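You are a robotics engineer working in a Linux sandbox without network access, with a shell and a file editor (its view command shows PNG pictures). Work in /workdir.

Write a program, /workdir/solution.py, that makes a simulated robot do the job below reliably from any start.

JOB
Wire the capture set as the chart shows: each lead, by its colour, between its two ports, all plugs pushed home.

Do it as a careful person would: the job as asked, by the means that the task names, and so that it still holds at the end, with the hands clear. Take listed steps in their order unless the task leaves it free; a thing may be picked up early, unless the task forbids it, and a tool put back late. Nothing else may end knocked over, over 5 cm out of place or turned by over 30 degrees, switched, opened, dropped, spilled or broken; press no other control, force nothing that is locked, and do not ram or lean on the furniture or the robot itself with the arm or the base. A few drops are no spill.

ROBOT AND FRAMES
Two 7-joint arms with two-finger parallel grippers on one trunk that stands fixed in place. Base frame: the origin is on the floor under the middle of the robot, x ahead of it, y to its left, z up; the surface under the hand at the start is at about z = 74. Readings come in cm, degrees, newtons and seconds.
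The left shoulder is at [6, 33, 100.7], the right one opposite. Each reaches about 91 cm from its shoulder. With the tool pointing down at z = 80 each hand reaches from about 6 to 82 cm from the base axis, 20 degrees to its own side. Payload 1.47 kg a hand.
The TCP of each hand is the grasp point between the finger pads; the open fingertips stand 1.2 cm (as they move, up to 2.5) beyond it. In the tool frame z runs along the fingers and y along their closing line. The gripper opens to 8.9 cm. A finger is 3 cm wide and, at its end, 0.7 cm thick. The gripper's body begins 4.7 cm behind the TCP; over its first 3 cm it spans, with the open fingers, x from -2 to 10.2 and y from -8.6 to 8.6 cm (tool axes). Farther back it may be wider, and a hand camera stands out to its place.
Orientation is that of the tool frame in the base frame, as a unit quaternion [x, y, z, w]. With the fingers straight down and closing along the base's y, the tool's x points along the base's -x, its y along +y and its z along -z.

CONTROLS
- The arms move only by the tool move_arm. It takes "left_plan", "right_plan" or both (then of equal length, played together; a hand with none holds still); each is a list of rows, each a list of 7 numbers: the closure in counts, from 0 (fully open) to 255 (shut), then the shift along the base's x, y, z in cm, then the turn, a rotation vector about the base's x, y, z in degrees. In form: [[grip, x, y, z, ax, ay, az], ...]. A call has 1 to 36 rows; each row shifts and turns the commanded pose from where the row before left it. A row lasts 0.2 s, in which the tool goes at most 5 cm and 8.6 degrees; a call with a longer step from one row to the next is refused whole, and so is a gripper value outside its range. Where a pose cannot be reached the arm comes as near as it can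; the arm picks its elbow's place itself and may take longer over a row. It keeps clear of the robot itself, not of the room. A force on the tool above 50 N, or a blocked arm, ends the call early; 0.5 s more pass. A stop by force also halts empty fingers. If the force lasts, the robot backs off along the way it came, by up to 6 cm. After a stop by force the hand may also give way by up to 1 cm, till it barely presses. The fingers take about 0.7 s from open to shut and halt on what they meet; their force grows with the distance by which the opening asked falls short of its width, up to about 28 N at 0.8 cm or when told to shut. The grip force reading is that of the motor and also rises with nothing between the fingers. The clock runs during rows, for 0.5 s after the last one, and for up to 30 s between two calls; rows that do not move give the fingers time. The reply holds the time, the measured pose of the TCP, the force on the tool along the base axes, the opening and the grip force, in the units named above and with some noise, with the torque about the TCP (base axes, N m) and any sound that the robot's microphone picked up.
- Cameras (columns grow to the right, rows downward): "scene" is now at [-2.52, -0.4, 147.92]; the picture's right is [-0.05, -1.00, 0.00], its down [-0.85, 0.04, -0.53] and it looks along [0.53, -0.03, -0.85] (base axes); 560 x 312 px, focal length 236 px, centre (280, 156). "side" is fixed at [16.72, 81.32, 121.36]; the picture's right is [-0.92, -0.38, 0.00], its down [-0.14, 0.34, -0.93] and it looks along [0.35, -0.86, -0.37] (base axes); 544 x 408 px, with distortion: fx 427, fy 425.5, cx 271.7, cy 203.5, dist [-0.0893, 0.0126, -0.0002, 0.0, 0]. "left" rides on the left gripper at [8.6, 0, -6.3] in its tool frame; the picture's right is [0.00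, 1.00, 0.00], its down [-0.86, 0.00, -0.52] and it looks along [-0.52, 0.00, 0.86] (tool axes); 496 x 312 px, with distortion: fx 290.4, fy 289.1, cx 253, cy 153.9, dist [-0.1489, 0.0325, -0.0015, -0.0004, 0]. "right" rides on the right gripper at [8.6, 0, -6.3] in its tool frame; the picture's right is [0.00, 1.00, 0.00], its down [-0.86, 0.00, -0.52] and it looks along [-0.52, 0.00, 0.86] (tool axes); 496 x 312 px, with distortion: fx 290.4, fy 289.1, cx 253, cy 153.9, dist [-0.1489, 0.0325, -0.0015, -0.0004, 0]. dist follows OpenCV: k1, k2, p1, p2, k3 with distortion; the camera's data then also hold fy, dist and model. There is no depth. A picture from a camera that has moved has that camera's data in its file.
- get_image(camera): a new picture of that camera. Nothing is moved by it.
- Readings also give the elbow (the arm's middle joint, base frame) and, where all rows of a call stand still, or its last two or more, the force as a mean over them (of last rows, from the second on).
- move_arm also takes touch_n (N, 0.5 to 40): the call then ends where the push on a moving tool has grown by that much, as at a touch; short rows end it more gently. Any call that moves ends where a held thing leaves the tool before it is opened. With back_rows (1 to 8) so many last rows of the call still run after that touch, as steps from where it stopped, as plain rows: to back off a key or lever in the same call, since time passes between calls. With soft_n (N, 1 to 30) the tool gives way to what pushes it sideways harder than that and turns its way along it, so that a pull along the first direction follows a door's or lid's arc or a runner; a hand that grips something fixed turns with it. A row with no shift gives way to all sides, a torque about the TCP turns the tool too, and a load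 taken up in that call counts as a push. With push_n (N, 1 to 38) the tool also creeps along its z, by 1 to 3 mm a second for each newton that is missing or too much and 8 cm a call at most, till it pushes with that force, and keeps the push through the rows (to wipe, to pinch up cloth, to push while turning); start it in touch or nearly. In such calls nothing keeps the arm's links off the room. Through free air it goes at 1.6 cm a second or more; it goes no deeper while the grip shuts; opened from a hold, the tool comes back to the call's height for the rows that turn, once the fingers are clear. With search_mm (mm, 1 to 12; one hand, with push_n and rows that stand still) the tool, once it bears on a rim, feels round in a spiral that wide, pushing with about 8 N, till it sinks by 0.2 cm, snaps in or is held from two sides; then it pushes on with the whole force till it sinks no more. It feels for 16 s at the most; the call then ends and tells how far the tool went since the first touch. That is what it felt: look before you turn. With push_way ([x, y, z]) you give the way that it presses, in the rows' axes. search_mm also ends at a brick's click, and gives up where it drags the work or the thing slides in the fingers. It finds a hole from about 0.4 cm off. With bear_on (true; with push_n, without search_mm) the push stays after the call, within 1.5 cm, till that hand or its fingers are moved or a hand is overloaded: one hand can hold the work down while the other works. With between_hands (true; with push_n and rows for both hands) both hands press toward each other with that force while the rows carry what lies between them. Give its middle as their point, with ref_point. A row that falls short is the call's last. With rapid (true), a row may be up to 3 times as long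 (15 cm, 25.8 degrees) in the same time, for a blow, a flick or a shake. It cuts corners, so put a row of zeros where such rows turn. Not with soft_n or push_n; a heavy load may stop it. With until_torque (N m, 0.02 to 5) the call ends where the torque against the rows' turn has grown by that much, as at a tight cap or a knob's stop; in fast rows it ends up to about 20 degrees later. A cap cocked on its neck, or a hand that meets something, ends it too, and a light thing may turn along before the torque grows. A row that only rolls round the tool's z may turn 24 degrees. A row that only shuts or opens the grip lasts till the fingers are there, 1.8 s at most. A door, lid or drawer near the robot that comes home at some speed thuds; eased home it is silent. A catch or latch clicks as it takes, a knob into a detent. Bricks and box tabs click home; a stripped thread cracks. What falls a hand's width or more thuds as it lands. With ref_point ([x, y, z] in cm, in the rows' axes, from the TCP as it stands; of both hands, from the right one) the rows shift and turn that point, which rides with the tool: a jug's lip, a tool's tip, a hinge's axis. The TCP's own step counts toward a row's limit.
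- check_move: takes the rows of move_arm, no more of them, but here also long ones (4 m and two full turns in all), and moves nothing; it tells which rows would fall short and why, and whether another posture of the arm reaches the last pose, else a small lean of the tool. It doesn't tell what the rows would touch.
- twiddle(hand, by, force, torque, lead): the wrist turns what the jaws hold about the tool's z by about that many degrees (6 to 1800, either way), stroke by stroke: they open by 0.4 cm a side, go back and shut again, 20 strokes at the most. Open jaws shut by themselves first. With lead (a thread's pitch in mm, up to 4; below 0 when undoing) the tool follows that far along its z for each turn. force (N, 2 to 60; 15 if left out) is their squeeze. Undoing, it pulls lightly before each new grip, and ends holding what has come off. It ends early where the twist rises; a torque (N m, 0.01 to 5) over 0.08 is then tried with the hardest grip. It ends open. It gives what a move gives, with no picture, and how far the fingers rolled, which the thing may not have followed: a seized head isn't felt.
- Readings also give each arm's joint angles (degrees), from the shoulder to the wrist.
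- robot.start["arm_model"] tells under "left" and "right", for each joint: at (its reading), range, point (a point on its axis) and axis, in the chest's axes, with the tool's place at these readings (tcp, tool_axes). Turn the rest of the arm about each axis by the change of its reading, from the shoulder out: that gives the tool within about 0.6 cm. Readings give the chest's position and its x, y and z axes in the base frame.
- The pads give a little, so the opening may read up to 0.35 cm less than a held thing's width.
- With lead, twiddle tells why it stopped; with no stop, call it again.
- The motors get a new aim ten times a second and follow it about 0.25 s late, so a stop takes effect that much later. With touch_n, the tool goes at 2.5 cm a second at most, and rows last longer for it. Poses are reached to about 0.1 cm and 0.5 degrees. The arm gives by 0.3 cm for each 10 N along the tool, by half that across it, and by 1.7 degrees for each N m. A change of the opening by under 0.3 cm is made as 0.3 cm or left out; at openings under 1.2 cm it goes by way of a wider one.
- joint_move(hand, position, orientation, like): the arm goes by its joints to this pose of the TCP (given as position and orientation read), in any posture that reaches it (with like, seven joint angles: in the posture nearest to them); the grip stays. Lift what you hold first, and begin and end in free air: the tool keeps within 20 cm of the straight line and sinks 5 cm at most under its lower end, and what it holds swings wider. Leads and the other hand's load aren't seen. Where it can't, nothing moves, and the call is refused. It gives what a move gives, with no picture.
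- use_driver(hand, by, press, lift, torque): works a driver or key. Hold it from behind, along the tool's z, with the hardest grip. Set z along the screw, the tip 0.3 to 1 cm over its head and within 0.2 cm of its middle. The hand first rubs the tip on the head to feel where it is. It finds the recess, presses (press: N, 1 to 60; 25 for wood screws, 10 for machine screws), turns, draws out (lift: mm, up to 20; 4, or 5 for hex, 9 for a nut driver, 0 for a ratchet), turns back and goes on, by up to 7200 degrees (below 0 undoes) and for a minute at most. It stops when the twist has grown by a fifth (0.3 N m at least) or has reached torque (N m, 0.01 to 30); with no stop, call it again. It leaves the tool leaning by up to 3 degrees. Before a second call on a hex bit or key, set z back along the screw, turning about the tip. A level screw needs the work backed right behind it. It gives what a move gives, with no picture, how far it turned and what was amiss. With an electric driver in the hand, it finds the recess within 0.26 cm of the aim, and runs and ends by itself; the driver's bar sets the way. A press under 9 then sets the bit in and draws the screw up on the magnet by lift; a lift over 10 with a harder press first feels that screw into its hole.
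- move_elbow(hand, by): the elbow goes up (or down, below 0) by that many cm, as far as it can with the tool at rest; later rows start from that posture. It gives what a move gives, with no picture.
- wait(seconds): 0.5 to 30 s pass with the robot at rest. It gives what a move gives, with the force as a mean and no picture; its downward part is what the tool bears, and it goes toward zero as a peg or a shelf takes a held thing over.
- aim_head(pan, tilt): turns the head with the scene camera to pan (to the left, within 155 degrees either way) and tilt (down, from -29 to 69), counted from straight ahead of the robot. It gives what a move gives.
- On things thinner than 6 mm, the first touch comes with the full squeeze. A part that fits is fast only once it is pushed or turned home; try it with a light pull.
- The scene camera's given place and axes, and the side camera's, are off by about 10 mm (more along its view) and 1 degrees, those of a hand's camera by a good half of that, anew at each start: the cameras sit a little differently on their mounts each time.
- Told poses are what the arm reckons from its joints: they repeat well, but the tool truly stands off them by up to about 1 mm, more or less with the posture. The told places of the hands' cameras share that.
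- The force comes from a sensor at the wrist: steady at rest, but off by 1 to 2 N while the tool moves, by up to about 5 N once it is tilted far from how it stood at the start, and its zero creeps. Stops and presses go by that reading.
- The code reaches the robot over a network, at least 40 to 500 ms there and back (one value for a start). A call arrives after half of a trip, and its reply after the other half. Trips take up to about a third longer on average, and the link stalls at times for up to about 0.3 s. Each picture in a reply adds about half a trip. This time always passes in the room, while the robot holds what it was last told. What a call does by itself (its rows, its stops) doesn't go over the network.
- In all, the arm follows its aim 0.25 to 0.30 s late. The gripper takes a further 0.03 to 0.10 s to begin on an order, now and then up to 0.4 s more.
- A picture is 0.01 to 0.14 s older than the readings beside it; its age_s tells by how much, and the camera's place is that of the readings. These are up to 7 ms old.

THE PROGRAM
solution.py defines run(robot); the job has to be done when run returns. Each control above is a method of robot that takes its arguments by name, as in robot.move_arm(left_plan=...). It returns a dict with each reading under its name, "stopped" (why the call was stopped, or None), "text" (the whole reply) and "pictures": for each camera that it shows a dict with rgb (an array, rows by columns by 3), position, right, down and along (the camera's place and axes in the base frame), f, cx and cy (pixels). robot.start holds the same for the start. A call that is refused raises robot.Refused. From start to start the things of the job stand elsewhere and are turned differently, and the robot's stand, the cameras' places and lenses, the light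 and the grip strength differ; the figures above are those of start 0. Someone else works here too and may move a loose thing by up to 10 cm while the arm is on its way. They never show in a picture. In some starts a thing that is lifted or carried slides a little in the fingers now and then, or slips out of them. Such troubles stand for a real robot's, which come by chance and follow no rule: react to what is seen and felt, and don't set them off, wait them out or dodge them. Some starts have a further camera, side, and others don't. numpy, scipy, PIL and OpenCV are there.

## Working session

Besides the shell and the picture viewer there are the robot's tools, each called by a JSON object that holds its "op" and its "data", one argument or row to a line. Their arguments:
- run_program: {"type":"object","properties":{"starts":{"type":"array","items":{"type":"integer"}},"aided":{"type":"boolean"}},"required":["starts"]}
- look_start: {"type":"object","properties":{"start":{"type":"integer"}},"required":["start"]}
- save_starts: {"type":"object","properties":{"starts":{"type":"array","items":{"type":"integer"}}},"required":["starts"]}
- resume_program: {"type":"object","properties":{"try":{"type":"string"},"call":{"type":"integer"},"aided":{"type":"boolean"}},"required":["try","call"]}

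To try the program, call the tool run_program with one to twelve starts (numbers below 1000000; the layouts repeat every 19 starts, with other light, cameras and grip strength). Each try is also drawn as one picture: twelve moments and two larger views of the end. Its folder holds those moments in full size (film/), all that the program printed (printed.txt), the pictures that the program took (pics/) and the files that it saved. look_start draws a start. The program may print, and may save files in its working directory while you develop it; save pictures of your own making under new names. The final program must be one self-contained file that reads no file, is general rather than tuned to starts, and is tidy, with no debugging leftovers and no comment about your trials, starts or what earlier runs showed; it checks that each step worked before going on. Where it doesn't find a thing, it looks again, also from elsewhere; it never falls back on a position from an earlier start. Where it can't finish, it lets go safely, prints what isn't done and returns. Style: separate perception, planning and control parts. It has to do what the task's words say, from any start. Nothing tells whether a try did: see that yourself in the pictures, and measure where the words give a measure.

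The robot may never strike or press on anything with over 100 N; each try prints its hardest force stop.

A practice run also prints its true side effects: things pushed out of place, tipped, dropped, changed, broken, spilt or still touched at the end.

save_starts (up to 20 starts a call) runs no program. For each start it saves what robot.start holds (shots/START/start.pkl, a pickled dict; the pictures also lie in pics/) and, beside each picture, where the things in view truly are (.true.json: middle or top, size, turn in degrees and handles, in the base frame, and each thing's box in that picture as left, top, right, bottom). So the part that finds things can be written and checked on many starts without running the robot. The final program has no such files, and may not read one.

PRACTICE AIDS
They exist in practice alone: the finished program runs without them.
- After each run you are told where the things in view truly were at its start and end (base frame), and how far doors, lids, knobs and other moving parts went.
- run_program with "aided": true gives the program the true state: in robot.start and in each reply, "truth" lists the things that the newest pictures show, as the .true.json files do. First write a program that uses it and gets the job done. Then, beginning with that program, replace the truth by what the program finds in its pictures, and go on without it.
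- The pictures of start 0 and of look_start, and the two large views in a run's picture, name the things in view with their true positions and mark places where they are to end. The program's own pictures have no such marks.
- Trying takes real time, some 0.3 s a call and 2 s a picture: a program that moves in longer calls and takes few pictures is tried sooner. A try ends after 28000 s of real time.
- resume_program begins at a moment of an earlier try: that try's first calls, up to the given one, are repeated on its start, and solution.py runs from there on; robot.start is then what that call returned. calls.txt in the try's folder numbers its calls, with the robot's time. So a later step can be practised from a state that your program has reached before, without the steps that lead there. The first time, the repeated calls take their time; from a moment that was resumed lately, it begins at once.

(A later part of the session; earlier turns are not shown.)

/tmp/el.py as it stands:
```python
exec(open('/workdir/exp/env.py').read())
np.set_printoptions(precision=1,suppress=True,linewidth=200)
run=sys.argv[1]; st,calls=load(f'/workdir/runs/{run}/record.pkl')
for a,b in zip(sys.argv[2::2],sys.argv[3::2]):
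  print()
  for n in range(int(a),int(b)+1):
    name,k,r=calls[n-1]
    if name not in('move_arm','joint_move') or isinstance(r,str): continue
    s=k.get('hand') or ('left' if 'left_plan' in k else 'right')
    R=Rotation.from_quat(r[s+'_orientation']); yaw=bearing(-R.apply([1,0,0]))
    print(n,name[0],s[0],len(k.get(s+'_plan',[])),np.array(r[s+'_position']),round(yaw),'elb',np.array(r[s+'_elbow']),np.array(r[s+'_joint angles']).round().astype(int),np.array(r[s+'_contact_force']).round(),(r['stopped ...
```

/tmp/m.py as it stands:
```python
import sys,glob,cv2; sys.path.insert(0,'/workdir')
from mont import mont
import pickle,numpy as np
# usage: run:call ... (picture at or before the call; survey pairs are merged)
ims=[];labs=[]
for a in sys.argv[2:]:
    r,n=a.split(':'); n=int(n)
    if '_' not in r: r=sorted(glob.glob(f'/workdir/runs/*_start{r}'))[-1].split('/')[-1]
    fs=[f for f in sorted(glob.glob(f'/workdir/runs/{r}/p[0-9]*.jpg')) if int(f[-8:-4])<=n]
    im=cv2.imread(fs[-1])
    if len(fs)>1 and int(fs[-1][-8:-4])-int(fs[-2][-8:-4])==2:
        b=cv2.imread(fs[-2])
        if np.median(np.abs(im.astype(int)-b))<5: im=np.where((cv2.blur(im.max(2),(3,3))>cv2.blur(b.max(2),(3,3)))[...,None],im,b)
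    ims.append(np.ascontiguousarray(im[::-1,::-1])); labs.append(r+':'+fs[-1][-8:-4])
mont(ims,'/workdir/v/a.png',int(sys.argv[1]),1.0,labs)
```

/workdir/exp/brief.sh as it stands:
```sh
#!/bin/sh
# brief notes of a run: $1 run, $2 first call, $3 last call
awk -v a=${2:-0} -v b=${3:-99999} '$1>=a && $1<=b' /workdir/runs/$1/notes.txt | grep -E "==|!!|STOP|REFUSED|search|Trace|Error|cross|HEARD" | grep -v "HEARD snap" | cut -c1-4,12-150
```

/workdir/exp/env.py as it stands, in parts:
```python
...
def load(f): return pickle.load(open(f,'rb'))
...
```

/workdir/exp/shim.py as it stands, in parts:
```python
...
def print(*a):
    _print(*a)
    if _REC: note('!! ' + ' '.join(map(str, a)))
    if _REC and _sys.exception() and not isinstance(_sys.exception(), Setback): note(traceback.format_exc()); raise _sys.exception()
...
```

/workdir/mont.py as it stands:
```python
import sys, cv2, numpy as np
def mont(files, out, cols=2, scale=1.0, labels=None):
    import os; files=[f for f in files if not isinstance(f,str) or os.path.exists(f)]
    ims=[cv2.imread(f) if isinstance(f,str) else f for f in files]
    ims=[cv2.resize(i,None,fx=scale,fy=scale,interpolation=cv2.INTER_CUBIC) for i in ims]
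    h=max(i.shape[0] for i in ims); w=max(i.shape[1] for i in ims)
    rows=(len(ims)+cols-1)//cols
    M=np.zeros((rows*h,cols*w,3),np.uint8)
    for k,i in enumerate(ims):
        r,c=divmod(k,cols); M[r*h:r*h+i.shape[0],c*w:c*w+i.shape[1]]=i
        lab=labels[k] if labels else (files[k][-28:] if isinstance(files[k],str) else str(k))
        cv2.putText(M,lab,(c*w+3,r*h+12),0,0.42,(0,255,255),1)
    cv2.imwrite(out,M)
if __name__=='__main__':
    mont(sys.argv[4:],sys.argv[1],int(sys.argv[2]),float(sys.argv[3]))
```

View /workdir/v/a.png

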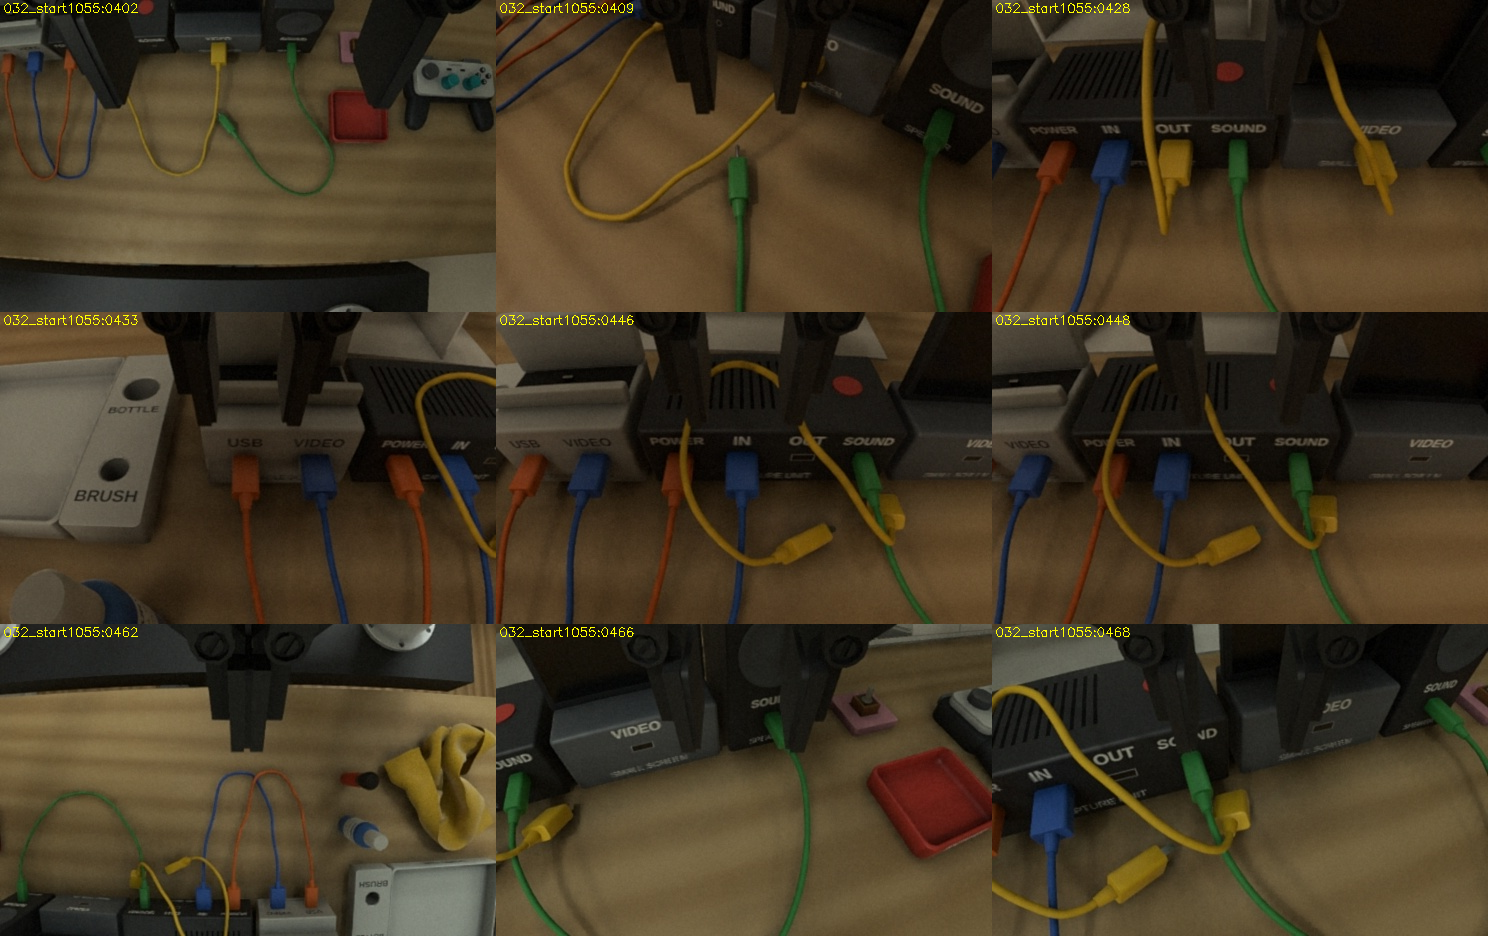

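```bash
cd /workdir; exp/brief.sh 032_start1063 | cut -c1-200; for r in 1053 1067 1009 1012; do echo == $r; exp/brief.sh 032_start$r | cut -c1-160 | grep -B2 -A2 '!!'; done; cat exp/shim.py
```

```text
  59 cross ('green', 'orange') {('orange', 'green')}
  61 cross ('green', 'yellow') {('yellow', 'green')}
  63 cross ('orange', 'yellow') {('orange', 'yellow')}
  63 == MOVE o~30,0
  84 == MOVE y~-30,0
 108 cross ('green', 'yellow') {('yellow', 'green')}
 108 == MOVE y@37,-17,-90
 110 REFUSED joint_move it found no way there; nothing moved
 113 REFUSED joint_move it found no way there; nothing moved
 135 == MOVE b@32,24,0
 157 == MOVE b@32,-10,0
 177 == MOVE o@32,24,0
 198 == PLUG orange [49.3 28.2] 6 -> 28.4
 206 STOP stopped in row 1 (left hand): the force on the tool passed its limit at 57 N (the readings are from after the stop); the commanded po
 206 !! Setback: the left hand did not get where it was sent: stopped in row 1 (left hand): the force on the tool passed its limit at 57 N (the
 213 == MOVE o@32,22,0
 233 == PLUG orange [49.2 20. ] 12 -> 17.5
 261 == PLUG orange [50.1 26.8] 30 -> 28.4
 289 == MOVE b@32,24,0
 309 == PLUG green [49.5  9.4] -18 -> -14.4
 340 == PLUG green [49.4 10. ] 72 -> 4.9
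 371 == MOVE b@32,20,0
 392 == PLUG blue [49.7 23.6] -6 -> 23.6
 421 == PLUG blue [50.  13.8] -30 -> 13.3
 449 == MOVE y@32,2,0
 470 == PLUG yellow [48.6 -2.6] 12 -> -4.3
 498 == PLUG yellow [49.8  6.7] 30 -> 9.1
 521 == INSPECT
 561 !! Done: all plugs were seen home in their ports.
== 1053
  63 cross ('green', 'yellow') {('yellow', 'green')}
  63 == MOVE b@26,-48,90
  75 !! Setback: there is no steady place to take the cable.
  85 cross ('green', 'orange') {('orange', 'green')}
  89 cross ('green', 'yellow') {('yellow', 'green')}
--
 518 == PLUG blue [40.2  4.2] -30 -> 3.3
 542 == INSPECT
 579 !! Done: all plugs were seen home in their ports.
== 1067
  51 == MOVE g@26,-48,90
  63 !! Setback: there is no steady place to take the cable.
  69 == MOVE g@26,-48,90
  93 == MOVE o@22,8,0
--
 288 == MOVE b@22,14,0
 309 == MOVE g@22,-10,0
 320 !! Setback: there is no steady place to take the cable.
 326 == MOVE b@22,4,0
 351 == MOVE b@22,2,0
--
 568 == PLUG green [ 40.  -10.8] -30 -> -19.6
 595 == INSPECT
 632 !! Done: all plugs were seen home in their ports.
== 1009
 345 == MOVE y@22,-8,0
 366 == PLUG yellow [ 37.7 -11.6] 18 -> -14.3
 375 !! Setback: the fingers did not get the plug squarely.
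 383 == PLUG yellow [ 37.9 -11.5] 18 -> -14.3
 403 search [ 47.23 -14.27  79.21] [-7.82  1.59  1.52] [0.23, 0.0, -0.1] ): it sank and bears again, or is held from two sides; the com
 439 == PLUG yellow [39.4 -4.2] 36 -> -0.9
 463 == INSPECT
 501 !! Done: all plugs were seen home in their ports.
== 1012
 219 STOP stopped in row 10 (left hand): the held thing left the tool; the commanded pose is now the measured one
 219 HEARD thud
 220 !! Setback: the left hand did not get where it was sent: stopped in row 10 (left hand): the held thing left the tool; the commanded pose i
 228 == PLUG orange [39.7 17.4] -18 -> 22.5
 257 == PLUG orange [43.5 30.6] 12 -> 33.4
--
 516 == PLUG green [40.4 -2.6] -36 -> -9.5
 541 == INSPECT
 576 !! Done: all plugs were seen home in their ports.


# ---------------------------------------------------------------- development shim
import sys as _sys, pickle, traceback, time as _time
np.set_printoptions(precision=2, suppress=True, linewidth=200)
MOST_STEPS = 40
MOST_SETBACKS_IN_A_ROW = 6
class _Log(list):
    def append(self, x):
        if _REC: note(' '.join(('%.2f' % v if isinstance(v, float) else str(v)) for v in x))
_REC = None
DEBUG = _Log()
def _show(l):
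    c, a = l
    return c[0].upper() if a == WIRED else (c[0] + '@%d,%d,%d' % (*a.point[:2].round(), a.yaw) if isinstance(a, Site) else c[0] + '~%d,%d' % (a.turn, a.shift[0]))
def note(text):
    _REC.notes.append('%4d %6.1f %s' % (len(_REC.calls), _REC.clock, text)); open('notes.txt', 'a').write(_REC.notes[-1] + '\n')
class Recorder:
    def __init__(s, robot):
        s.robot = robot; s.start = robot.start; s.Refused = robot.Refused; s.calls = []; s.notes = []; s.clock = 0; s.truth = None; s.npic = 0
    def __getattr__(s, name):
        def call(**kw):
            try: r = getattr(s.robot, name)(**kw)
            except s.Refused as e:
                s.calls.append((name, kw, str(e))); note('REFUSED %s %s' % (name, e)); raise
            s.calls.append((name, kw, r)); s.clock = r.get('clock', s.clock)
            if r.get('stopped') and not ({'touch_n', 'push_n'} & set(kw)): note('STOP %s' % r['stopped'])
            if r.get('heard') and 'push_n' not in kw: note('HEARD %s' % r['heard'])
            if name == 'get_image':
                s.truth = r.get('truth'); cv2.imwrite('p%04d.jpg' % len(s.calls), r['pictures'][kw['camera']]['rgb'][..., ::-1])
            return r
        return call
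def _truth(colour):
    return [(np.round(np.array(t['centre']) - heading(t['yaw'] + 90) * KINDS[colour].tip / 2, 2).tolist(), wrap(t['yaw'] + 90), t['tilt']) for t in _REC.truth or [] if t['name'] == colour + ' plug']
def _wrap(cls, name, before=None, after=None):
    f = getattr(cls, name)
    def g(self, *a, **k):
        if before: before(self, *a)
        r = f(self, *a, **k)
        if after: after(self, r, *a)
        return r
    setattr(cls, name, g)
def _wrapf(name, before=None, after=None):
    f = globals()[name]
    def g(*a, **k):
        if before: before(*a)
        r = f(*a, **k)
        if after: after(r, *a)
        return r
    globals()[name] = g
_wrap(Scene, 'get_bearings', after=lambda j, r: note('face %.2f table %.2f z %.2f y %s' % (j.face, j.bench.height, j.row[0].place[2], np.array([p.place[1] for p in j.row]))))
_wrapf('move_lead', before=lambda j, l, m, w: note('== MOVE %s' % _show((l.colour, m))))
_wrapf('unplug', before=lambda j, c, p: note('== UNPLUG %s %.1f' % (c, p.place[1])))
_wrapf('plug_in', before=lambda j, l, p, port: note('== PLUG %s %s %s -> %.1f' % (l.colour, p.centre[:2], p.yaw, port.place[1])))
_wrapf('inspect', before=lambda j: note('== INSPECT'))
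_wrapf('standing_out', after=lambda r, v, c, p: note('truth %s' % _truth(c)) if _REC.truth else None)
_wrap(Scene, 'survey', after=lambda j, r, *a: note('survey ' + ' '.join('%s:%s' % (c[0], [np.r_[p.centre[:2], p.yaw].round().astype(int).tolist() for p in l.plugs]) for c, l in j.leads.items())))
_print = print
def print(*a):
    _print(*a)
    if _REC: note('!! ' + ' '.join(map(str, a)))
    if _REC and _sys.exception() and not isinstance(_sys.exception(), Setback): note(traceback.format_exc()); raise _sys.exception()
_run = run
def run(robot):
    global _REC
    _REC = Recorder(robot)
    try: _run(_REC)
    except Exception:
        note(traceback.format_exc()); _print(traceback.format_exc()[-600:])
    finally:
        pickle.dump((robot.start, _REC.calls), open('record.pkl', 'wb')); _print('end', _REC.clock, len(_REC.calls))
```

```bash
cd /workdir; cat src/a_head.py; cat src/d_leads.py
```

```text
"""Wire the capture set as its chart shows.

The robot finds the ports and reads the chart, lays the leads out so that none is in another's
way, and then takes each plug to its port and pushes it home. Units: cm, degrees, newtons.
"""
import collections
import contextlib
import functools
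import heapq
import itertools
from dataclasses import dataclass, replace

import cv2
import numpy as np
from scipy import ndimage
from scipy.optimize import least_squares
from scipy.sparse import csr_matrix
from scipy.sparse.csgraph import dijkstra
from scipy.spatial import ConvexHull, cKDTree
from scipy.spatial.transform import Rotation

# ======================================================================================
# What is known of the kit and of the robot
# ======================================================================================


@dataclass(frozen=True)
class Kind:
    """A sort of plug: the size of its moulded body, the length of its metal tip, its port's shape."""
    length: float
    width: float
    height: float
    tip: float
    round_port: bool


KINDS = {
    "orange": Kind(3.0, 1.7, 1.1, 0.9, False),
    "blue": Kind(3.0, 2.1, 1.2, 0.9, False),
    "yellow": Kind(3.0, 2.1, 1.2, 0.9, False),
    "green": Kind(3.0, 1.2, 1.2, 1.4, True),
}
BOOT_LENGTH = 0.9
CABLE_RADIUS = 0.18
CABLE_LEVEL = 0.3
CABLE_LENGTH = 34.5
CABLE_STEP = 0.25
NOMINAL_TABLE = 74.0
BENCH_DEPTH = 32.5

SIDES = {"left": 1, "right": -1}
SHOULDER = np.array([6.0, 33.0, 100.7])
WRIST_BEHIND_TCP = 24.7
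WRIST_REACH = (25.0, 69.5)
NEAREST_X = 19.3
FULLY_OPEN = 8.87
FINGER_HALF_WIDTH = 1.55
FINGER_THICKNESS = 0.7
FINGERTIP = 2.53
UP = np.array([0.0, 0.0, 1.0])
CAMERA_ORIGIN = np.array([8.63, 0.0, -6.35])
CAMERA_AXES = np.array([[0.0, 1.0, 0.0], [-0.8558, 0.0, -0.5173], [-0.5173, 0.0, 0.8558]])


def heading(yaw):
    """The level unit vector at this angle from the base's x."""
    return np.array([np.cos(np.radians(yaw)), np.sin(np.radians(yaw)), 0.0])


def bearing(vector):
    return float(np.degrees(np.arctan2(vector[1], vector[0])))


def wrap(angle):
    return (angle + 180) % 360 - 180


def unit(vectors):
    return vectors / np.maximum(np.linalg.norm(vectors, axis=-1, keepdims=True), 1e-9)


def placed(points, origin, yaw):
    """Points given in a thing's own axes, for the thing at this origin and heading."""
    return origin + np.asarray(points, float) @ np.array([heading(yaw), heading(yaw + 90), UP])


def patch(xs, ys, step=0.2):
    """Points that fill a level rectangle."""
    x, y = np.meshgrid(*(np.linspace(low, high, int(round((high - low) / step)) + 1) for low, high in (xs, ys)))
    return np.c_[x.ravel(), y.ravel(), np.zeros(x.size)]


def evenly_spaced(points, step):
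    along = np.r_[0, np.cumsum(np.linalg.norm(np.diff(points, axis=0), axis=1))]
    return np.stack([np.interp(np.arange(0, along[-1] + 1e-6, step), along, column) for column in points.T], 1)


def tool_rotation(yaw, pitch=0.0):
    """Fingers down and closing along y, then leaned forward by pitch and turned by yaw."""
    return Rotation.from_euler("yz", [-pitch, yaw], degrees=True) * Rotation.from_quat([0, 1, 0, 0])


def tool_yaw(rotation):
    return bearing(rotation.apply([-1, 0, 0]))


# ======================================================================================
# Perception: the bench and the leads on it
# ======================================================================================


@dataclass
class Plug:
    """A plug: the middle of its moulded body, the way its tip points, and by how much that is raised."""
    kind: Kind
    centre: np.ndarray
    yaw: float
    pitch: float = 0.0

    def points(self, own):
        """Points given in the plug's own axes."""
        return self.centre + Rotation.from_euler("yz", [-self.pitch, self.yaw], degrees=True).apply(own)

    @property
    def tail(self):
        return self.centre - heading(self.yaw) * (self.kind.length / 2 + BOOT_LENGTH)

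    @property
    def area(self):
        half = self.kind.length / 2
        return placed(patch((-half, half + self.kind.tip), (-self.kind.width / 2, self.kind.width / 2), 0.4),
                      self.centre, self.yaw)

    @property
    def top(self):
        """Points along the middle of the body's upper side."""
        return placed(patch((-1.2, 1.2), (-0.3, 0.3)), self.centre + UP * self.kind.height / 2, self.yaw)

    def resting_on(self, height):
        """The plug shifted up or down till its body or its tip touches the bench."""
        tip = [self.kind.length / 2 + self.kind.tip, 0, -CABLE_RADIUS]
        lowest = self.points(np.vstack([body_corners(self.kind), tip]))[:, 2].min()
        return replace(self, centre=self.centre + UP * (height - lowest))


@dataclass
class Lead:
    """A lead as it lies: its plugs, and its cable's course from the first of them to the second."""
    colour: str
    plugs: list
    cable: np.ndarray

    @property
    def middle(self):
        return self.cable[len(self.cable) // 2]

    @property
    def area(self):
        return np.vstack([self.cable] + [plug.area for plug in self.plugs])

    @property
    def inward(self):
        """The way from the cable's middle into its bend."""
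        middle = len(self.cable) // 2
        return bearing(self.cable[middle - 24:middle + 25].mean(0) - self.middle)

    def is_looped(self):
        return self.looped.any()

    @property
    def looped(self):
        """For each point of the cable, whether it lies on a closed loop."""
        looped = np.zeros(len(self.cable), bool)
        for first, last in cKDTree(self.cable[:, :2]).query_pairs(0.9):
            looped[first:last + 1] |= 5 < (last - first) * CABLE_STEP < 22
        return looped


class Bench:
    """A map of the bench from above, kept up from the newest views."""
    STEP = 0.2
    CORNER = np.array([0.0, -70.0])

    def __init__(self, height):
        x, y = np.mgrid[0:80:self.STEP, 0:140:self.STEP] + self.CORNER[:, None, None]
        self.cells = np.dstack([x, y, np.zeros_like(x)])
        self.shares = {colour: np.zeros_like(x) for colour in KINDS}
        self.bare = np.zeros_like(x)
        self.shunned = np.zeros(x.shape, bool)
        self.front = 0.0
        self.set_height(height)

    def set_height(self, height):
        self.height = height
        self.cells[..., 2] = height + CABLE_LEVEL

    def update(self, view, centre, radius):
        """Takes over what the view shows within a radius."""
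        fresh = (np.linalg.norm(self.cells[..., :2] - centre[:2], axis=2) < radius) & view.sees(self.cells)
        self.bare[fresh] = view.sample(view.bare, self.cells[fresh])
        for colour, share in self.shares.items():
            share[fresh] = view.sample(view.shares[colour], self.cells[fresh])

    def read(self, layer, points):
        index = (np.asarray(points)[..., :2] - self.CORNER) / self.STEP
        return ndimage.map_coordinates(layer, [index[..., 0], index[..., 1]], order=1)

    def coloured(self, colours):
        return np.max([np.zeros_like(self.bare)] + [self.shares[colour] for colour in colours], axis=0)

    def slender(self, colour):
        """The shares of a colour, without things of that colour that are broader than any plug."""
        depth = self.distance_to(ndimage.gaussian_filter(self.shares[colour], 1.5) < 0.3)
        broad = ndimage.binary_propagation(depth > 2.2, mask=depth > 0.6)
        return self.shares[colour] * (self.distance_to(broad) > 1.2)

    def distance_to(self, mask):
        return ndimage.distance_transform_edt(~mask) * self.STEP

    def distance_from(self, points):
        return cKDTree(points[:, :2]).query(self.cells[..., :2], distance_upper_bound=3)[0]

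    def room_among(self, clutter, colours):
        """The distance to clutter, to leads of these colours, and to spots where a grasp has failed."""
        return self.distance_to(clutter | self.shunned | (self.coloured(colours) > 0.3))

    def shun(self, point):
        self.shunned |= self.distance_from(point[None]) < self.STEP

    def forget(self, lead):
        """Wipes a lead off the map, as it no longer lies there."""
        self.shares[lead.colour][:] = 0
        self.bare[self.distance_from(lead.area) < 1.5] = 1

    def clutter(self, leads):
        """Where there is something else than bare bench, thin cables and these leads."""
        taken = self.bare < 0.5
        for lead in leads:
            taken &= self.distance_from(lead.area) > 1.0
        return ndimage.binary_opening(taken, np.ones((6, 6)))

    def back_edge(self):
        """The x at which the widest strip of bare bench ends."""
        middle = np.abs(self.cells[0, :, 1]) < 12
        strips = ndimage.label(self.bare[:, middle].mean(1) > 0.4)[0]
        return self.cells[strips == 1 + np.bincount(strips)[1:].argmax(), 0, 0].max()


def find_plugs(bench, colour):
    """The plugs of this colour that the map shows, the clearest first."""
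    kind = KINDS[colour]
    own = np.minimum(bench.slender(colour) / 0.75, 1)
    perhaps = np.maximum(own, 0.7 * np.minimum(bench.coloured(set(KINDS) - {colour}) / 0.4, 1))
    long, wide = kind.length / 2, kind.width / 2
    body = patch((-long + 0.2, long - 0.2), (-wide + 0.15, wide - 0.15), 0.3)
    boot = patch((-long - BOOT_LENGTH - 0.4, -long - 0.4), (0, 0))
    around = np.vstack([patch((-long - 0.5, long + 0.5), (y, y), 0.4) for y in (-wide - 0.45, wide + 0.45)]
                       + [patch((long + 0.5, long + 0.9), (-wide, wide), 0.4)])

    solid = ndimage.gaussian_filter(own, 0.45 / bench.STEP)
    peaks = (solid == ndimage.maximum_filter(solid, 9)) & (solid > 0.55)
    found = []
    for peak in bench.cells[peaks]:
        centres = (peak + patch((-1, 1), (-1, 1)))[:, None]

        def likeness(yaw):
            on_body, on_boot, beside = (bench.read(layer, placed(part, centres, yaw)).mean(1)
                                        for layer, part in ((perhaps, body), (perhaps, boot), (own, around)))
            score = 0.7 * on_body + 0.3 * on_boot - beside
            return score.max(), yaw, centres[score >= score.max() - 0.01].mean((0, 1))

        found.append(max(map(likeness, range(-180, 180, 6)), key=lambda match: match[0]))
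    plugs = []
    for score, yaw, centre in sorted(found, key=lambda match: -match[0]):
        if score > 0.6 and all(np.linalg.norm((centre - plug.centre)[:2]) > 1.3 for plug in plugs):
            plugs.append(Plug(kind, np.array([*centre[:2], bench.height + kind.height / 2]), yaw))
    return plugs


class Courses:
    """The smooth courses that a cable of one colour may take over the map, as a graph whose nodes
    are a cell and a direction."""
    MOVES = np.array(sorted(((a, b) for a in range(-2, 3) for b in range(-2, 3) if np.gcd(a, b) == 1), key=bearing))

    def __init__(self, bench, colour):
        self.bench = bench
        own = ndimage.gaussian_filter(bench.slender(colour), 0.7)
        hidden = ndimage.maximum_filter(bench.coloured(set(KINDS) - {colour}), 3) > 0.2
        self.doubt = 1 - np.maximum(0.8 * np.minimum(own / 0.25, 1) + 0.2 * own, 0.5 * hidden)
        near = np.pad((bench.distance_to(own > 0.1) < np.where(hidden, 2.5, 1.0))[2:-2, 2:-2], 2)
        index = np.where(near, np.cumsum(near).reshape(near.shape) - 1, -1)
        cells, count = np.argwhere(near), len(self.MOVES)
        self.points = bench.cells[near]
        self.plain = np.flatnonzero(own[near] > 0.2)
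        edges = []
        for k, move in enumerate(self.MOVES):
            reached = index[tuple((cells + move).T)]
            begin = np.flatnonzero(reached >= 0)
            doubt = (self.doubt[near][begin] + self.doubt[near][reached[begin]]) / 2
            cost = np.linalg.norm(move) * bench.STEP * (0.3 + 2 * doubt)
            edges += [(cost + 0.15 * abs(turn), begin * count + (k + turn) % count, reached[begin] * count + k)
                      for turn in (-1, 0, 1)]
        cost, begin, end = map(np.concatenate, zip(*edges))
        self.graph = csr_matrix((cost, (begin, end)), shape=(len(cells) * count,) * 2)

    def from_plug(self, plug):
        """The cheapest courses from a plug's tail to every node: their costs and each node's forerunner."""
        cell = np.linalg.norm((self.points - plug.tail)[:, :2], axis=1).argmin()
        backward = np.flatnonzero(unit(self.MOVES) @ heading(plug.yaw)[:2] < -0.6)
        costs, forerunners, _ = dijkstra(self.graph, indices=cell * len(self.MOVES) + backward,
                                         return_predecessors=True, min_only=True)
        return costs.reshape(-1, len(self.MOVES)), forerunners

    def between(self, first, second):
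        """Courses from one plug to the other, each by way of another point that has the colour."""
        count = len(self.MOVES)
        totals = first[0] + np.roll(second[0], count // 2, axis=1)
        remaining = self.plain[np.argsort(totals[self.plain].min(1))]
        while len(remaining) and np.isfinite(totals[remaining[0]].min()):
            cell, k = remaining[0], totals[remaining[0]].argmin()
            nodes = (self.back_from(first[1], cell * count + k)[::-1]
                     + self.back_from(second[1], cell * count + (k + count // 2) % count)[1:])
            points = self.points[np.array(nodes) // count]
            remaining = remaining[cKDTree(points).query(self.points[remaining])[0] > 0.7]
            yield evenly_spaced(ndimage.gaussian_filter1d(points, 1.5, axis=0, mode="nearest"), CABLE_STEP)

    @staticmethod
    def back_from(forerunners, node):
        nodes = [node]
        while forerunners[nodes[-1]] >= 0:
            nodes.append(forerunners[nodes[-1]])
        return nodes


def find_lead(bench, colour, heaped=False):
    """The lead of this colour, if the map shows both its plugs and the cable between them. With
    heaped, one plug may lie on the other."""
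    plugs = find_plugs(bench, colour)[:5]
    if len(plugs) < 2 - heaped:
        return None
    courses = Courses(bench, colour)
    coloured = bench.shares[colour] > 0.2
    pairs = itertools.combinations_with_replacement if heaped else itertools.combinations
    best, least = None, np.inf
    for (first, a), (second, b) in pairs([(plug, courses.from_plug(plug)) for plug in plugs], 2):
        for cable in courses.between(a, b):
            doubt, misfit = bench.read(courses.doubt, cable).mean(), abs(len(cable) * CABLE_STEP - CABLE_LENGTH)
            if doubt > 0.45 or misfit > 7:
                continue
            lead = Lead(colour, [first, second], cable)
            away = cKDTree(lead.area[:, :2]).query(bench.cells[coloured][:, :2])[0]
            left_over = (away > 0.6) & (away < 6)
            fault = 10 * doubt + 0.3 * misfit + bench.shares[colour][coloured][left_over].sum() * bench.STEP ** 2
            if fault < least:
                best, least = lead, fault
    return best


SIDEWAYS = np.arange(-1.2, 1.21, 0.05)


def crosswise(cable):
    return unit(np.cross(UP, np.gradient(cable, axis=0)))


def across(view, colour, cable):
    """The shares of a colour on a short line across a cable's course, at each of its points."""
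    return view.sample(view.shares[colour], cable[:, None] + SIDEWAYS[:, None] * crosswise(cable)[:, None])


def followed(view, lead, centre):
    """The lead with its cable, near a centre, shifted sideways to where a near view shows it; None
    if the view shows it elsewhere."""
    ridge = ndimage.gaussian_filter(across(view, lead.colour, lead.cable), (2, 3), mode="nearest")
    ridge *= np.exp(-SIDEWAYS ** 2 / 3)
    near = np.linalg.norm(lead.cable - centre, axis=1) < 5
    shown = near & (ridge.max(1) > 0.2)
    if shown.sum() < 0.7 * near.sum():
        return None
    shifts = np.interp(np.arange(len(near)), np.flatnonzero(shown), SIDEWAYS[ridge.argmax(1)][shown])
    return Lead(lead.colour, lead.plugs, lead.cable + ndimage.gaussian_filter1d(shifts, 2)[:, None] * crosswise(lead.cable))


def meeting_points(lead, other):
    """The points of a lead at which another one touches or crosses it."""
    return lead.area[cKDTree(other.area[:, :2]).query(lead.area[:, :2])[0] < 0.5]


def hidden_points(view, lead, other):
    """The points of a lead that a near view shows to lie under another lead."""
    cable = evenly_spaced(lead.cable, 0.1)
    seen = view.sees(cable)
    widths = (across(view, lead.colour, cable)[:, np.abs(SIDEWAYS) < 0.5] > 0.3).sum(1)
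    crossed = (across(view, other.colour, cable)[:, np.abs(SIDEWAYS) < 0.2] > 0.3).any(1)
    thin = widths < 0.5 * np.median(widths[seen]) if seen.any() else seen
    tops = np.vstack([plug.top for plug in lead.plugs])
    covered = view.sees(tops) & (view.sample(view.shares[other.colour], tops) > 0.5)
    return np.vstack([cable[seen & crossed & thin], tops[covered]])


def lies_under(view, lead, other):
    """Whether lifting a lead by its middle would lift the other: going out from the middle either
    way, the lead passes under the other before it passes over it."""
    course = cKDTree(np.vstack([lead.plugs[0].centre, lead.cable, lead.plugs[1].centre])[:, :2])
    under, over = (course.query(points[:, :2])[1] - course.n // 2
                   for points in (hidden_points(view, lead, other), hidden_points(view, other, lead)))

    def first(crossings):
        return crossings[crossings >= 0].min(initial=course.n)

    return any(first(way * under) < first(way * over) for way in (1, -1))


def body_corners(kind):
    """The corners of a plug's moulded body in its own axes."""
    angles = np.radians(np.arange(0, 360, 30))
    bevelled = np.vstack([np.array([(1, 0.65), (0.8, 1)]) * signs for signs in itertools.product((1, -1), repeat=2)])
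    section = np.c_[np.cos(angles), np.sin(angles)] if kind.round_port else bevelled
    return np.array([(x, y, z) for x in (-1, 1) for y, z in section]) * [kind.length, kind.width, kind.height] / 2


def fit_plug(view, colour, plug):
    """The plug shifted and turned on its level till its outline fits a near view, and the share of that
    outline which is amiss."""
    body = body_corners(plug.kind)
    boot = body_corners(Kind(BOOT_LENGTH, 0.65, 0.65, 0, True)) - [(plug.kind.length + BOOT_LENGTH) / 2, 0, 0]
    scale = view.focal[0] / np.linalg.norm(plug.centre - view.origin)
    square = (view.project(plug.centre) + np.mgrid[-4 * scale:4 * scale, -4 * scale:4 * scale].reshape(2, -1).T).round()

    def moved(x, y, yaw):
        return replace(plug, centre=plug.centre + [x, y, 0], yaw=plug.yaw + yaw)

    def outside(change, part, pixels):
        edges = ConvexHull(view.project(moved(*change).points(part))).equations
        return (pixels @ edges[:, :2].T + edges[:, 2]).max(1) / scale

    change = np.zeros(3)
    for blur in (0.25, 0.15, 0.08):
        pixels = square[outside(change, body, square) < 0.6]
        seen = np.clip(4 * read_pixels(view.shares[colour], pixels) - 1.7, 0, 1)

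        def misses(trial):
            return 0.5 - 0.5 * np.tanh(np.minimum(outside(trial, body, pixels), outside(trial, boot, pixels)) / blur) - seen

        fit = least_squares(misses, change, x_scale=[1, 1, 30], diff_step=1e-3, max_nfev=30)
        change = fit.x
    return moved(*change), (np.abs(fit.fun) > 0.7).sum() / max((fit.fun + seen > 0.5).sum(), 1)


def find_pitch(views, colour, plug):
    """By how much a plug's tip is raised: its axis lies in the plane that each of two views sees it in.
    A plug that seems about level is taken to be so."""
    for _ in range(3):
        fits = [fit_plug(view, colour, plug) for view in views]
        if max(amiss for _, amiss in fits) > 0.35:
            return 0.0
        axis = unit(np.cross(*(np.cross(*(fitted.points([(0, 0, 0), (1, 0, 0)]) - view.origin))
                               for view, (fitted, _) in zip(views, fits))))
        rise = axis[2] * np.sign(axis @ heading(plug.yaw))
        plug = replace(fits[0][0], pitch=float(np.clip(np.degrees(np.arcsin(rise)), -30, 30)))
    return 0.0 if -0.5 < plug.pitch < 7.5 else plug.pitch - 1.5


def seated_plug(colour, port):
    kind = KINDS[colour]
    return Plug(kind, port.place - [kind.length / 2, 0, 0], 0.0)


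def standing_out(view, colour, port):
    """How far a near view shows a plug of this colour to stand out of a port; None if none is in it."""
    seated = seated_plug(colour, port)
    fitted, amiss = fit_plug(view, colour, seated)
    out, aside, _ = seated.centre - fitted.centre
    DEBUG.append(('seat', out, aside, fitted.yaw, amiss))
    return out if amiss < 0.35 and abs(aside) < 0.4 and abs(fitted.yaw) < 15 and -0.5 < out < seated.kind.tip else None
```

```bash
cd /workdir; awk '$1>=198 && $1<=213' runs/032_start1063/notes.txt | cut -c1-200; python3 /tmp/el.py 032_start1063 199 208; python3 /tmp/m.py 3 1063:198 1063:202 1063:204 1063:213 1009:366 1009:372; awk '$1>=366 && $1<=392' runs/032_start1009/notes.txt | cut -c1-200
```

```text
 198  397.2 survey o:[[48, 20, 6], [49, 28, 6]] b:[[49, -7, -6], [50, -15, 0]] y:[[42, -34, -78], [35, -34, -66]] g:[[50, 14, 6], [50, 9, -18]]
 198  397.2 13.28 1767 O b@32,24,0 G b@32,18,0 B y@32,4,0 Y
 198  397.2 == PLUG orange [49.3 28.2] 6 -> 28.4
 204  412.8 stereo -13 0.00
 204  412.8 fit left [49.46 28.13 74.46] 5.31 0.01 [ 0.16 -0.07  0.  ]
 206  416.1 STOP stopped in row 1 (left hand): the force on the tool passed its limit at 57 N (the readings are from after the stop); the commanded pose is now the measured one
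 206  416.1 !! Setback: the left hand did not get where it was sent: stopped in row 1 (left hand): the force on the tool passed its limit at 57 N (the readings are from after the stop); the commanded 
 213  427.8 survey o:[[48, 20, 6], [49, 28, 6]] b:[[49, -7, -6], [49, -15, 0]] y:[[42, -34, -78], [35, -34, -66]] g:[[50, 14, 6], [50, 9, -18]]
 213  427.8 13.70 2084 o@32,22,0 O b@32,24,0 G b@32,18,0 B y@32,4,0 Y
 213  427.8 == MOVE o@32,22,0

199 m l 2 [ 37.6  12.8 105.8] 180 elb [ -6.   42.3 126.3] [ 39 -41   4 148 -26  50  56] [ 0. -1. -0.] 
200 j l 0 [49.9 15.2 92.9] 6 elb [ 10.9  30.9 130. ] [   8    0   15  124   -3   51 -149] [ 0. -0.  0.] 
201 m l 4 [49.9 15.2 86.7] 6 elb [ 13.7  30.5 129.3] [   8    6   15  129   -6   41 -147] [ 0. -0.  0.] 
203 m l 6 [48.5 28.1 84.8] 6 elb [ 11.2  32.4 130. ] [  -1    0    8  140   -2   35 -166] [ 0. -0. -0.] 
205 m l 4 [49.4 28.1 80.4] 5 elb [ 14.9  32.3 129.1] [   1    7    6  140  -11   27 -158] [-4. -2. 29.] 
206 m l 1 [49.7 28.1 80.5] 4 elb [ 14.9  32.2 129.1] [   2    7    5  140  -12   26 -158] [-0. -1.  3.] stopped in row 1 (left hand): the force 
207 m l 1 [49.7 28.  80.5] 4 elb [ 14.9  32.3 129.1] [   1    7    6  141  -10   26 -160] [ 0. -1.  4.] 
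208 m l 7 [49.6 28.  92.8] 4 elb [  7.3  32.4 130.4] [   1   -8    6  134   -4   47 -165] [ 0. -0. -0.] 
 366  680.8 survey y:[[38, -12, 18], [39, -5, 12]]
 366  680.8 4.93 22 Y
 366  680.8 == PLUG yellow [ 37.7 -11.6] 18 -> -14.3
 372  688.8 stereo 13 -2.46
 372  688.8 fit right [ 37.69 -11.41  74.57] 14.07 0.06 [-0.01  0.19  0.06]
 375  694.6 gap 2.35 0.04
 375  694.6 !! Setback: the fingers did not get the plug squarely.
 383  705.3 survey y:[[38, -11, 18], [39, -5, 12]]
 383  705.3 5.94 22 Y
 383  705.3 == PLUG yellow [ 37.9 -11.5] 18 -> -14.3
 389  713.3 stereo 13 -4.31
 389  713.3 fit right [ 37.79 -11.51  74.62] 11.65 0.03 [-0.11 -0.01  0.11]
 392  719.6 gap 2.20 -0.02
```

View /workdir/v/a.png

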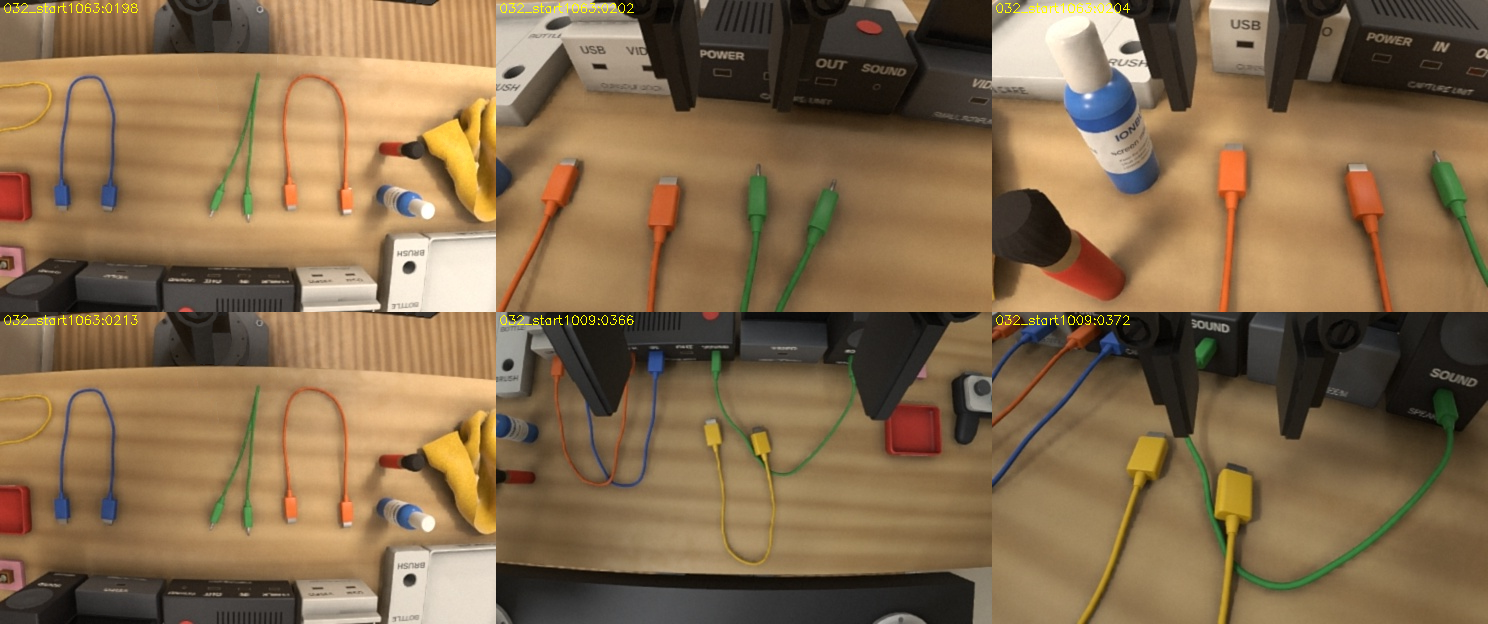

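```bash
cd /workdir; cat exp/env.py; cat exp/replay.py; cat /tmp/f7.py; cat /tmp/t1.py; cat exp/scenes.py; cat /tmp/ed.py; python3 - <<'E'
import json
for t in json.load(open('/workdir/shots/1063/pics/000_scene.true.json')) if True else []:
    print(str(t)[:260])
E
```

```text
import sys,glob,pickle,os,time; sys.path[:0]=['/workdir/exp','/workdir']
from mont import mont
from offs import off
def load(f): return pickle.load(open(f,'rb'))
for _f in sorted(glob.glob('/workdir/src/[a-y]_*.py')): exec(compile(open(_f).read(),_f,'exec'))
S9=[2,3,4,5,6,7,8,10,11,12,14,17]
def told_mount(s,h):
    st=load(f'/workdir/shots/{s}/start.pkl'); o,a=told_place(st['pictures'][h]); R=Rotation.from_quat(st[h+'_orientation'])
    return R.inv().apply(o-st[h+'_position']),R.inv().apply(a)
DEBUG=[]
COL={'orange':(0,110,255),'yellow':(0,255,255),'green':(0,255,0),'blue':(255,120,0)}
def draw(bench,leads=(),box=(14,58,-42,40),o=(0,0),k=6,extra=()):
    y,x=np.meshgrid(np.arange(box[3],box[2],-1/k)+o[1],np.arange(box[1],box[0],-1/k)+o[0]); G=np.dstack([x,y])
    im=sum(bench.read(bench.shares[c],G)[...,None]*COL[c] for c in COL)*.8+bench.read(bench.clutter([l for l in leads if l])*1.,G)[...,None]*60
    im=np.clip(im,0,255).astype(np.uint8)
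    P=lambda p:np.round(np.c_[(box[3]+o[1]-np.atleast_2d(p)[:,1])*k,(box[1]+o[0]-np.atleast_2d(p)[:,0])*k]).astype(np.int32)
    for l in leads:
        if l is None: continue
        cv2.polylines(im,[P(l.cable)],False,(255,255,255),1); cv2.circle(im,tuple(P(l.cable[len(l.cable)//2])[0].tolist()),3,(255,0,255),-1)
        for p in l.plugs: cv2.arrowedLine(im,tuple(P(p.tail)[0].tolist()),tuple(P(p.centre+3*heading(p.yaw))[0].tolist()),(255,255,255),1)
    for pts,c in extra: cv2.polylines(im,[P(pts)],True,c,1)
    return im
PY=np.array([28.45,23.6,17.5,13.3,9.1,4.9,-4.3,-14.5]); CH={'orange':[0,2],'blue':[1,3],'yellow':[4,6],'green':[5,7]}
def _show(l):
    c, a = l
    return c[0].upper() if a == WIRED else (c[0] + '@%d,%d,%d' % (*a.point[:2].round(), a.yaw) if isinstance(a, Site) else c[0] + '~%d,%d' % (a.turn, a.shift[0]))
class Stop(BaseException): pass
class Replay:
    class Refused(Exception): pass
    def __init__(s, run, upto):
        s.start, s.calls = load(f'/workdir/runs/{run}/record.pkl'); s.k = 0; s.upto = upto
    def __getattr__(s, name):
        def call(**kw):
            if s.k >= min(s.upto, len(s.calls)): raise Stop
            n, k, r = s.calls[s.k]
            if n != name: print('diverged at', s.k + 1, n, name); raise Stop
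            s.k += 1
            if isinstance(r, str): raise s.Refused(r)
            return r
        return call
def replay(run, upto):
    r = Replay(run, upto); j = Job(r)
    try: j.work()
    except Stop: pass
    j.rec = r
    return j
exec(open('/workdir/exp/env.py').read())
np.set_printoptions(precision=1,suppress=True,linewidth=200)
import types
old=types.ModuleType('old'); sys.modules['old']=old; O=old.__dict__
for _f in sorted(glob.glob('/workdir/src_027/[a-y]_*.py')): exec(compile(open(_f).read(),_f,'exec'),O)
O.update(DEBUG=[],_show=lambda l:'',load=load); exec(open('/workdir/exp/replay.py').read(),O)
_ml=O['move_lead']
def ml(scene,lead,move,way):
    if isinstance(move,O['Site']):
        m=Site(move.point,move.yaw); t=time.time(); w=choose_way(scene,lead,m,scene.hands.arms); t=time.time()-t
        fc=scene.bench.distance_to(scene.clutter); out=[]
        for x in (way,w):
            if x is None: out.append('NONE'); continue
            peel,over,lay=x.course
            h=np.array([at + turn.apply(patch((-5.5,5.5),(0,0),1)) for at,turn in peel+over]); h=np.linspace(h[:-1],h[1:],6)
            out.append(f"{x.arm.side[0]} {x.pinch.point[:2]} {x.pinch.yaw:.0f} top {peel[-1][0][:2]} room {scene.bench.read(fc,h).min():.1f} cost {x.cost:.1f}")
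        print(R.k,_show((lead.colour,m)),' | '.join(out),'%.1fs'%t,flush=True)
    return _ml(scene,lead,move,way)
O['move_lead']=ml
for run in sys.argv[1:]:
    print(run); R=O['Replay'](run,99999); j=O['Job'](R)
    try: j.work()
    except O['Stop']: pass
exec(open('/workdir/exp/scenes.py').read())
for run in sys.argv[1:] or LAY:
    j=job_of(run); sc=j.scene; sc.bench.front=sc.face-BENCH_DEPTH; t1=time.time(); DEBUG.clear()
    sc.look_at_crossing=lambda *a:set()
    l,m,w=j.plan()
    print('L%d'%(int(run.split('t')[-1])%19),*DEBUG[-1],'%.1fs'%(time.time()-t1),w and (w.arm.side,w.pinch.off_middle,round(float(w.cost),2)),[d[1] for d in DEBUG if d[0]=='barred'],flush=True)
exec(open('/workdir/exp/env.py').read())
np.set_printoptions(precision=2,suppress=True,linewidth=200)
LAY=load('/workdir/exp/layouts.pkl')
class Dummy:
    class Refused(Exception): pass
def job_of(run):
    d=LAY[run]; r=Dummy(); r.start=d['start']; j=Job(r); sc=j.scene
    sc.bench.shares={c:v.copy() for c,v in d['shares'].items()}; sc.bench.bare=d['bare'].copy(); sc.bench.set_height(d['h']); sc.face=d['face']
    sc.row=[Port(*p) for p in d['row']]; sc.ports={c:[sc.row[k] for k in v] for c,v in CH.items()}; sc.crossings=dict(d['cross'])
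    sc.leads={c:find_lead(sc.bench,c) for c in KINDS}
    return j
def sub(f,a,b):
    s=open('/workdir/src/'+f).read(); assert s.count(a)==1,(f,a[:50],s.count(a)); open('/workdir/src/'+f,'w').write(s.replace(a,b))
def between(f,a,b,new):
    s=open('/workdir/src/'+f).read(); i=s.index(a); j=s.index(b,i) if b else len(s); open('/workdir/src/'+f,'w').write(s[:i]+new+s[j:])
time_s
things
```

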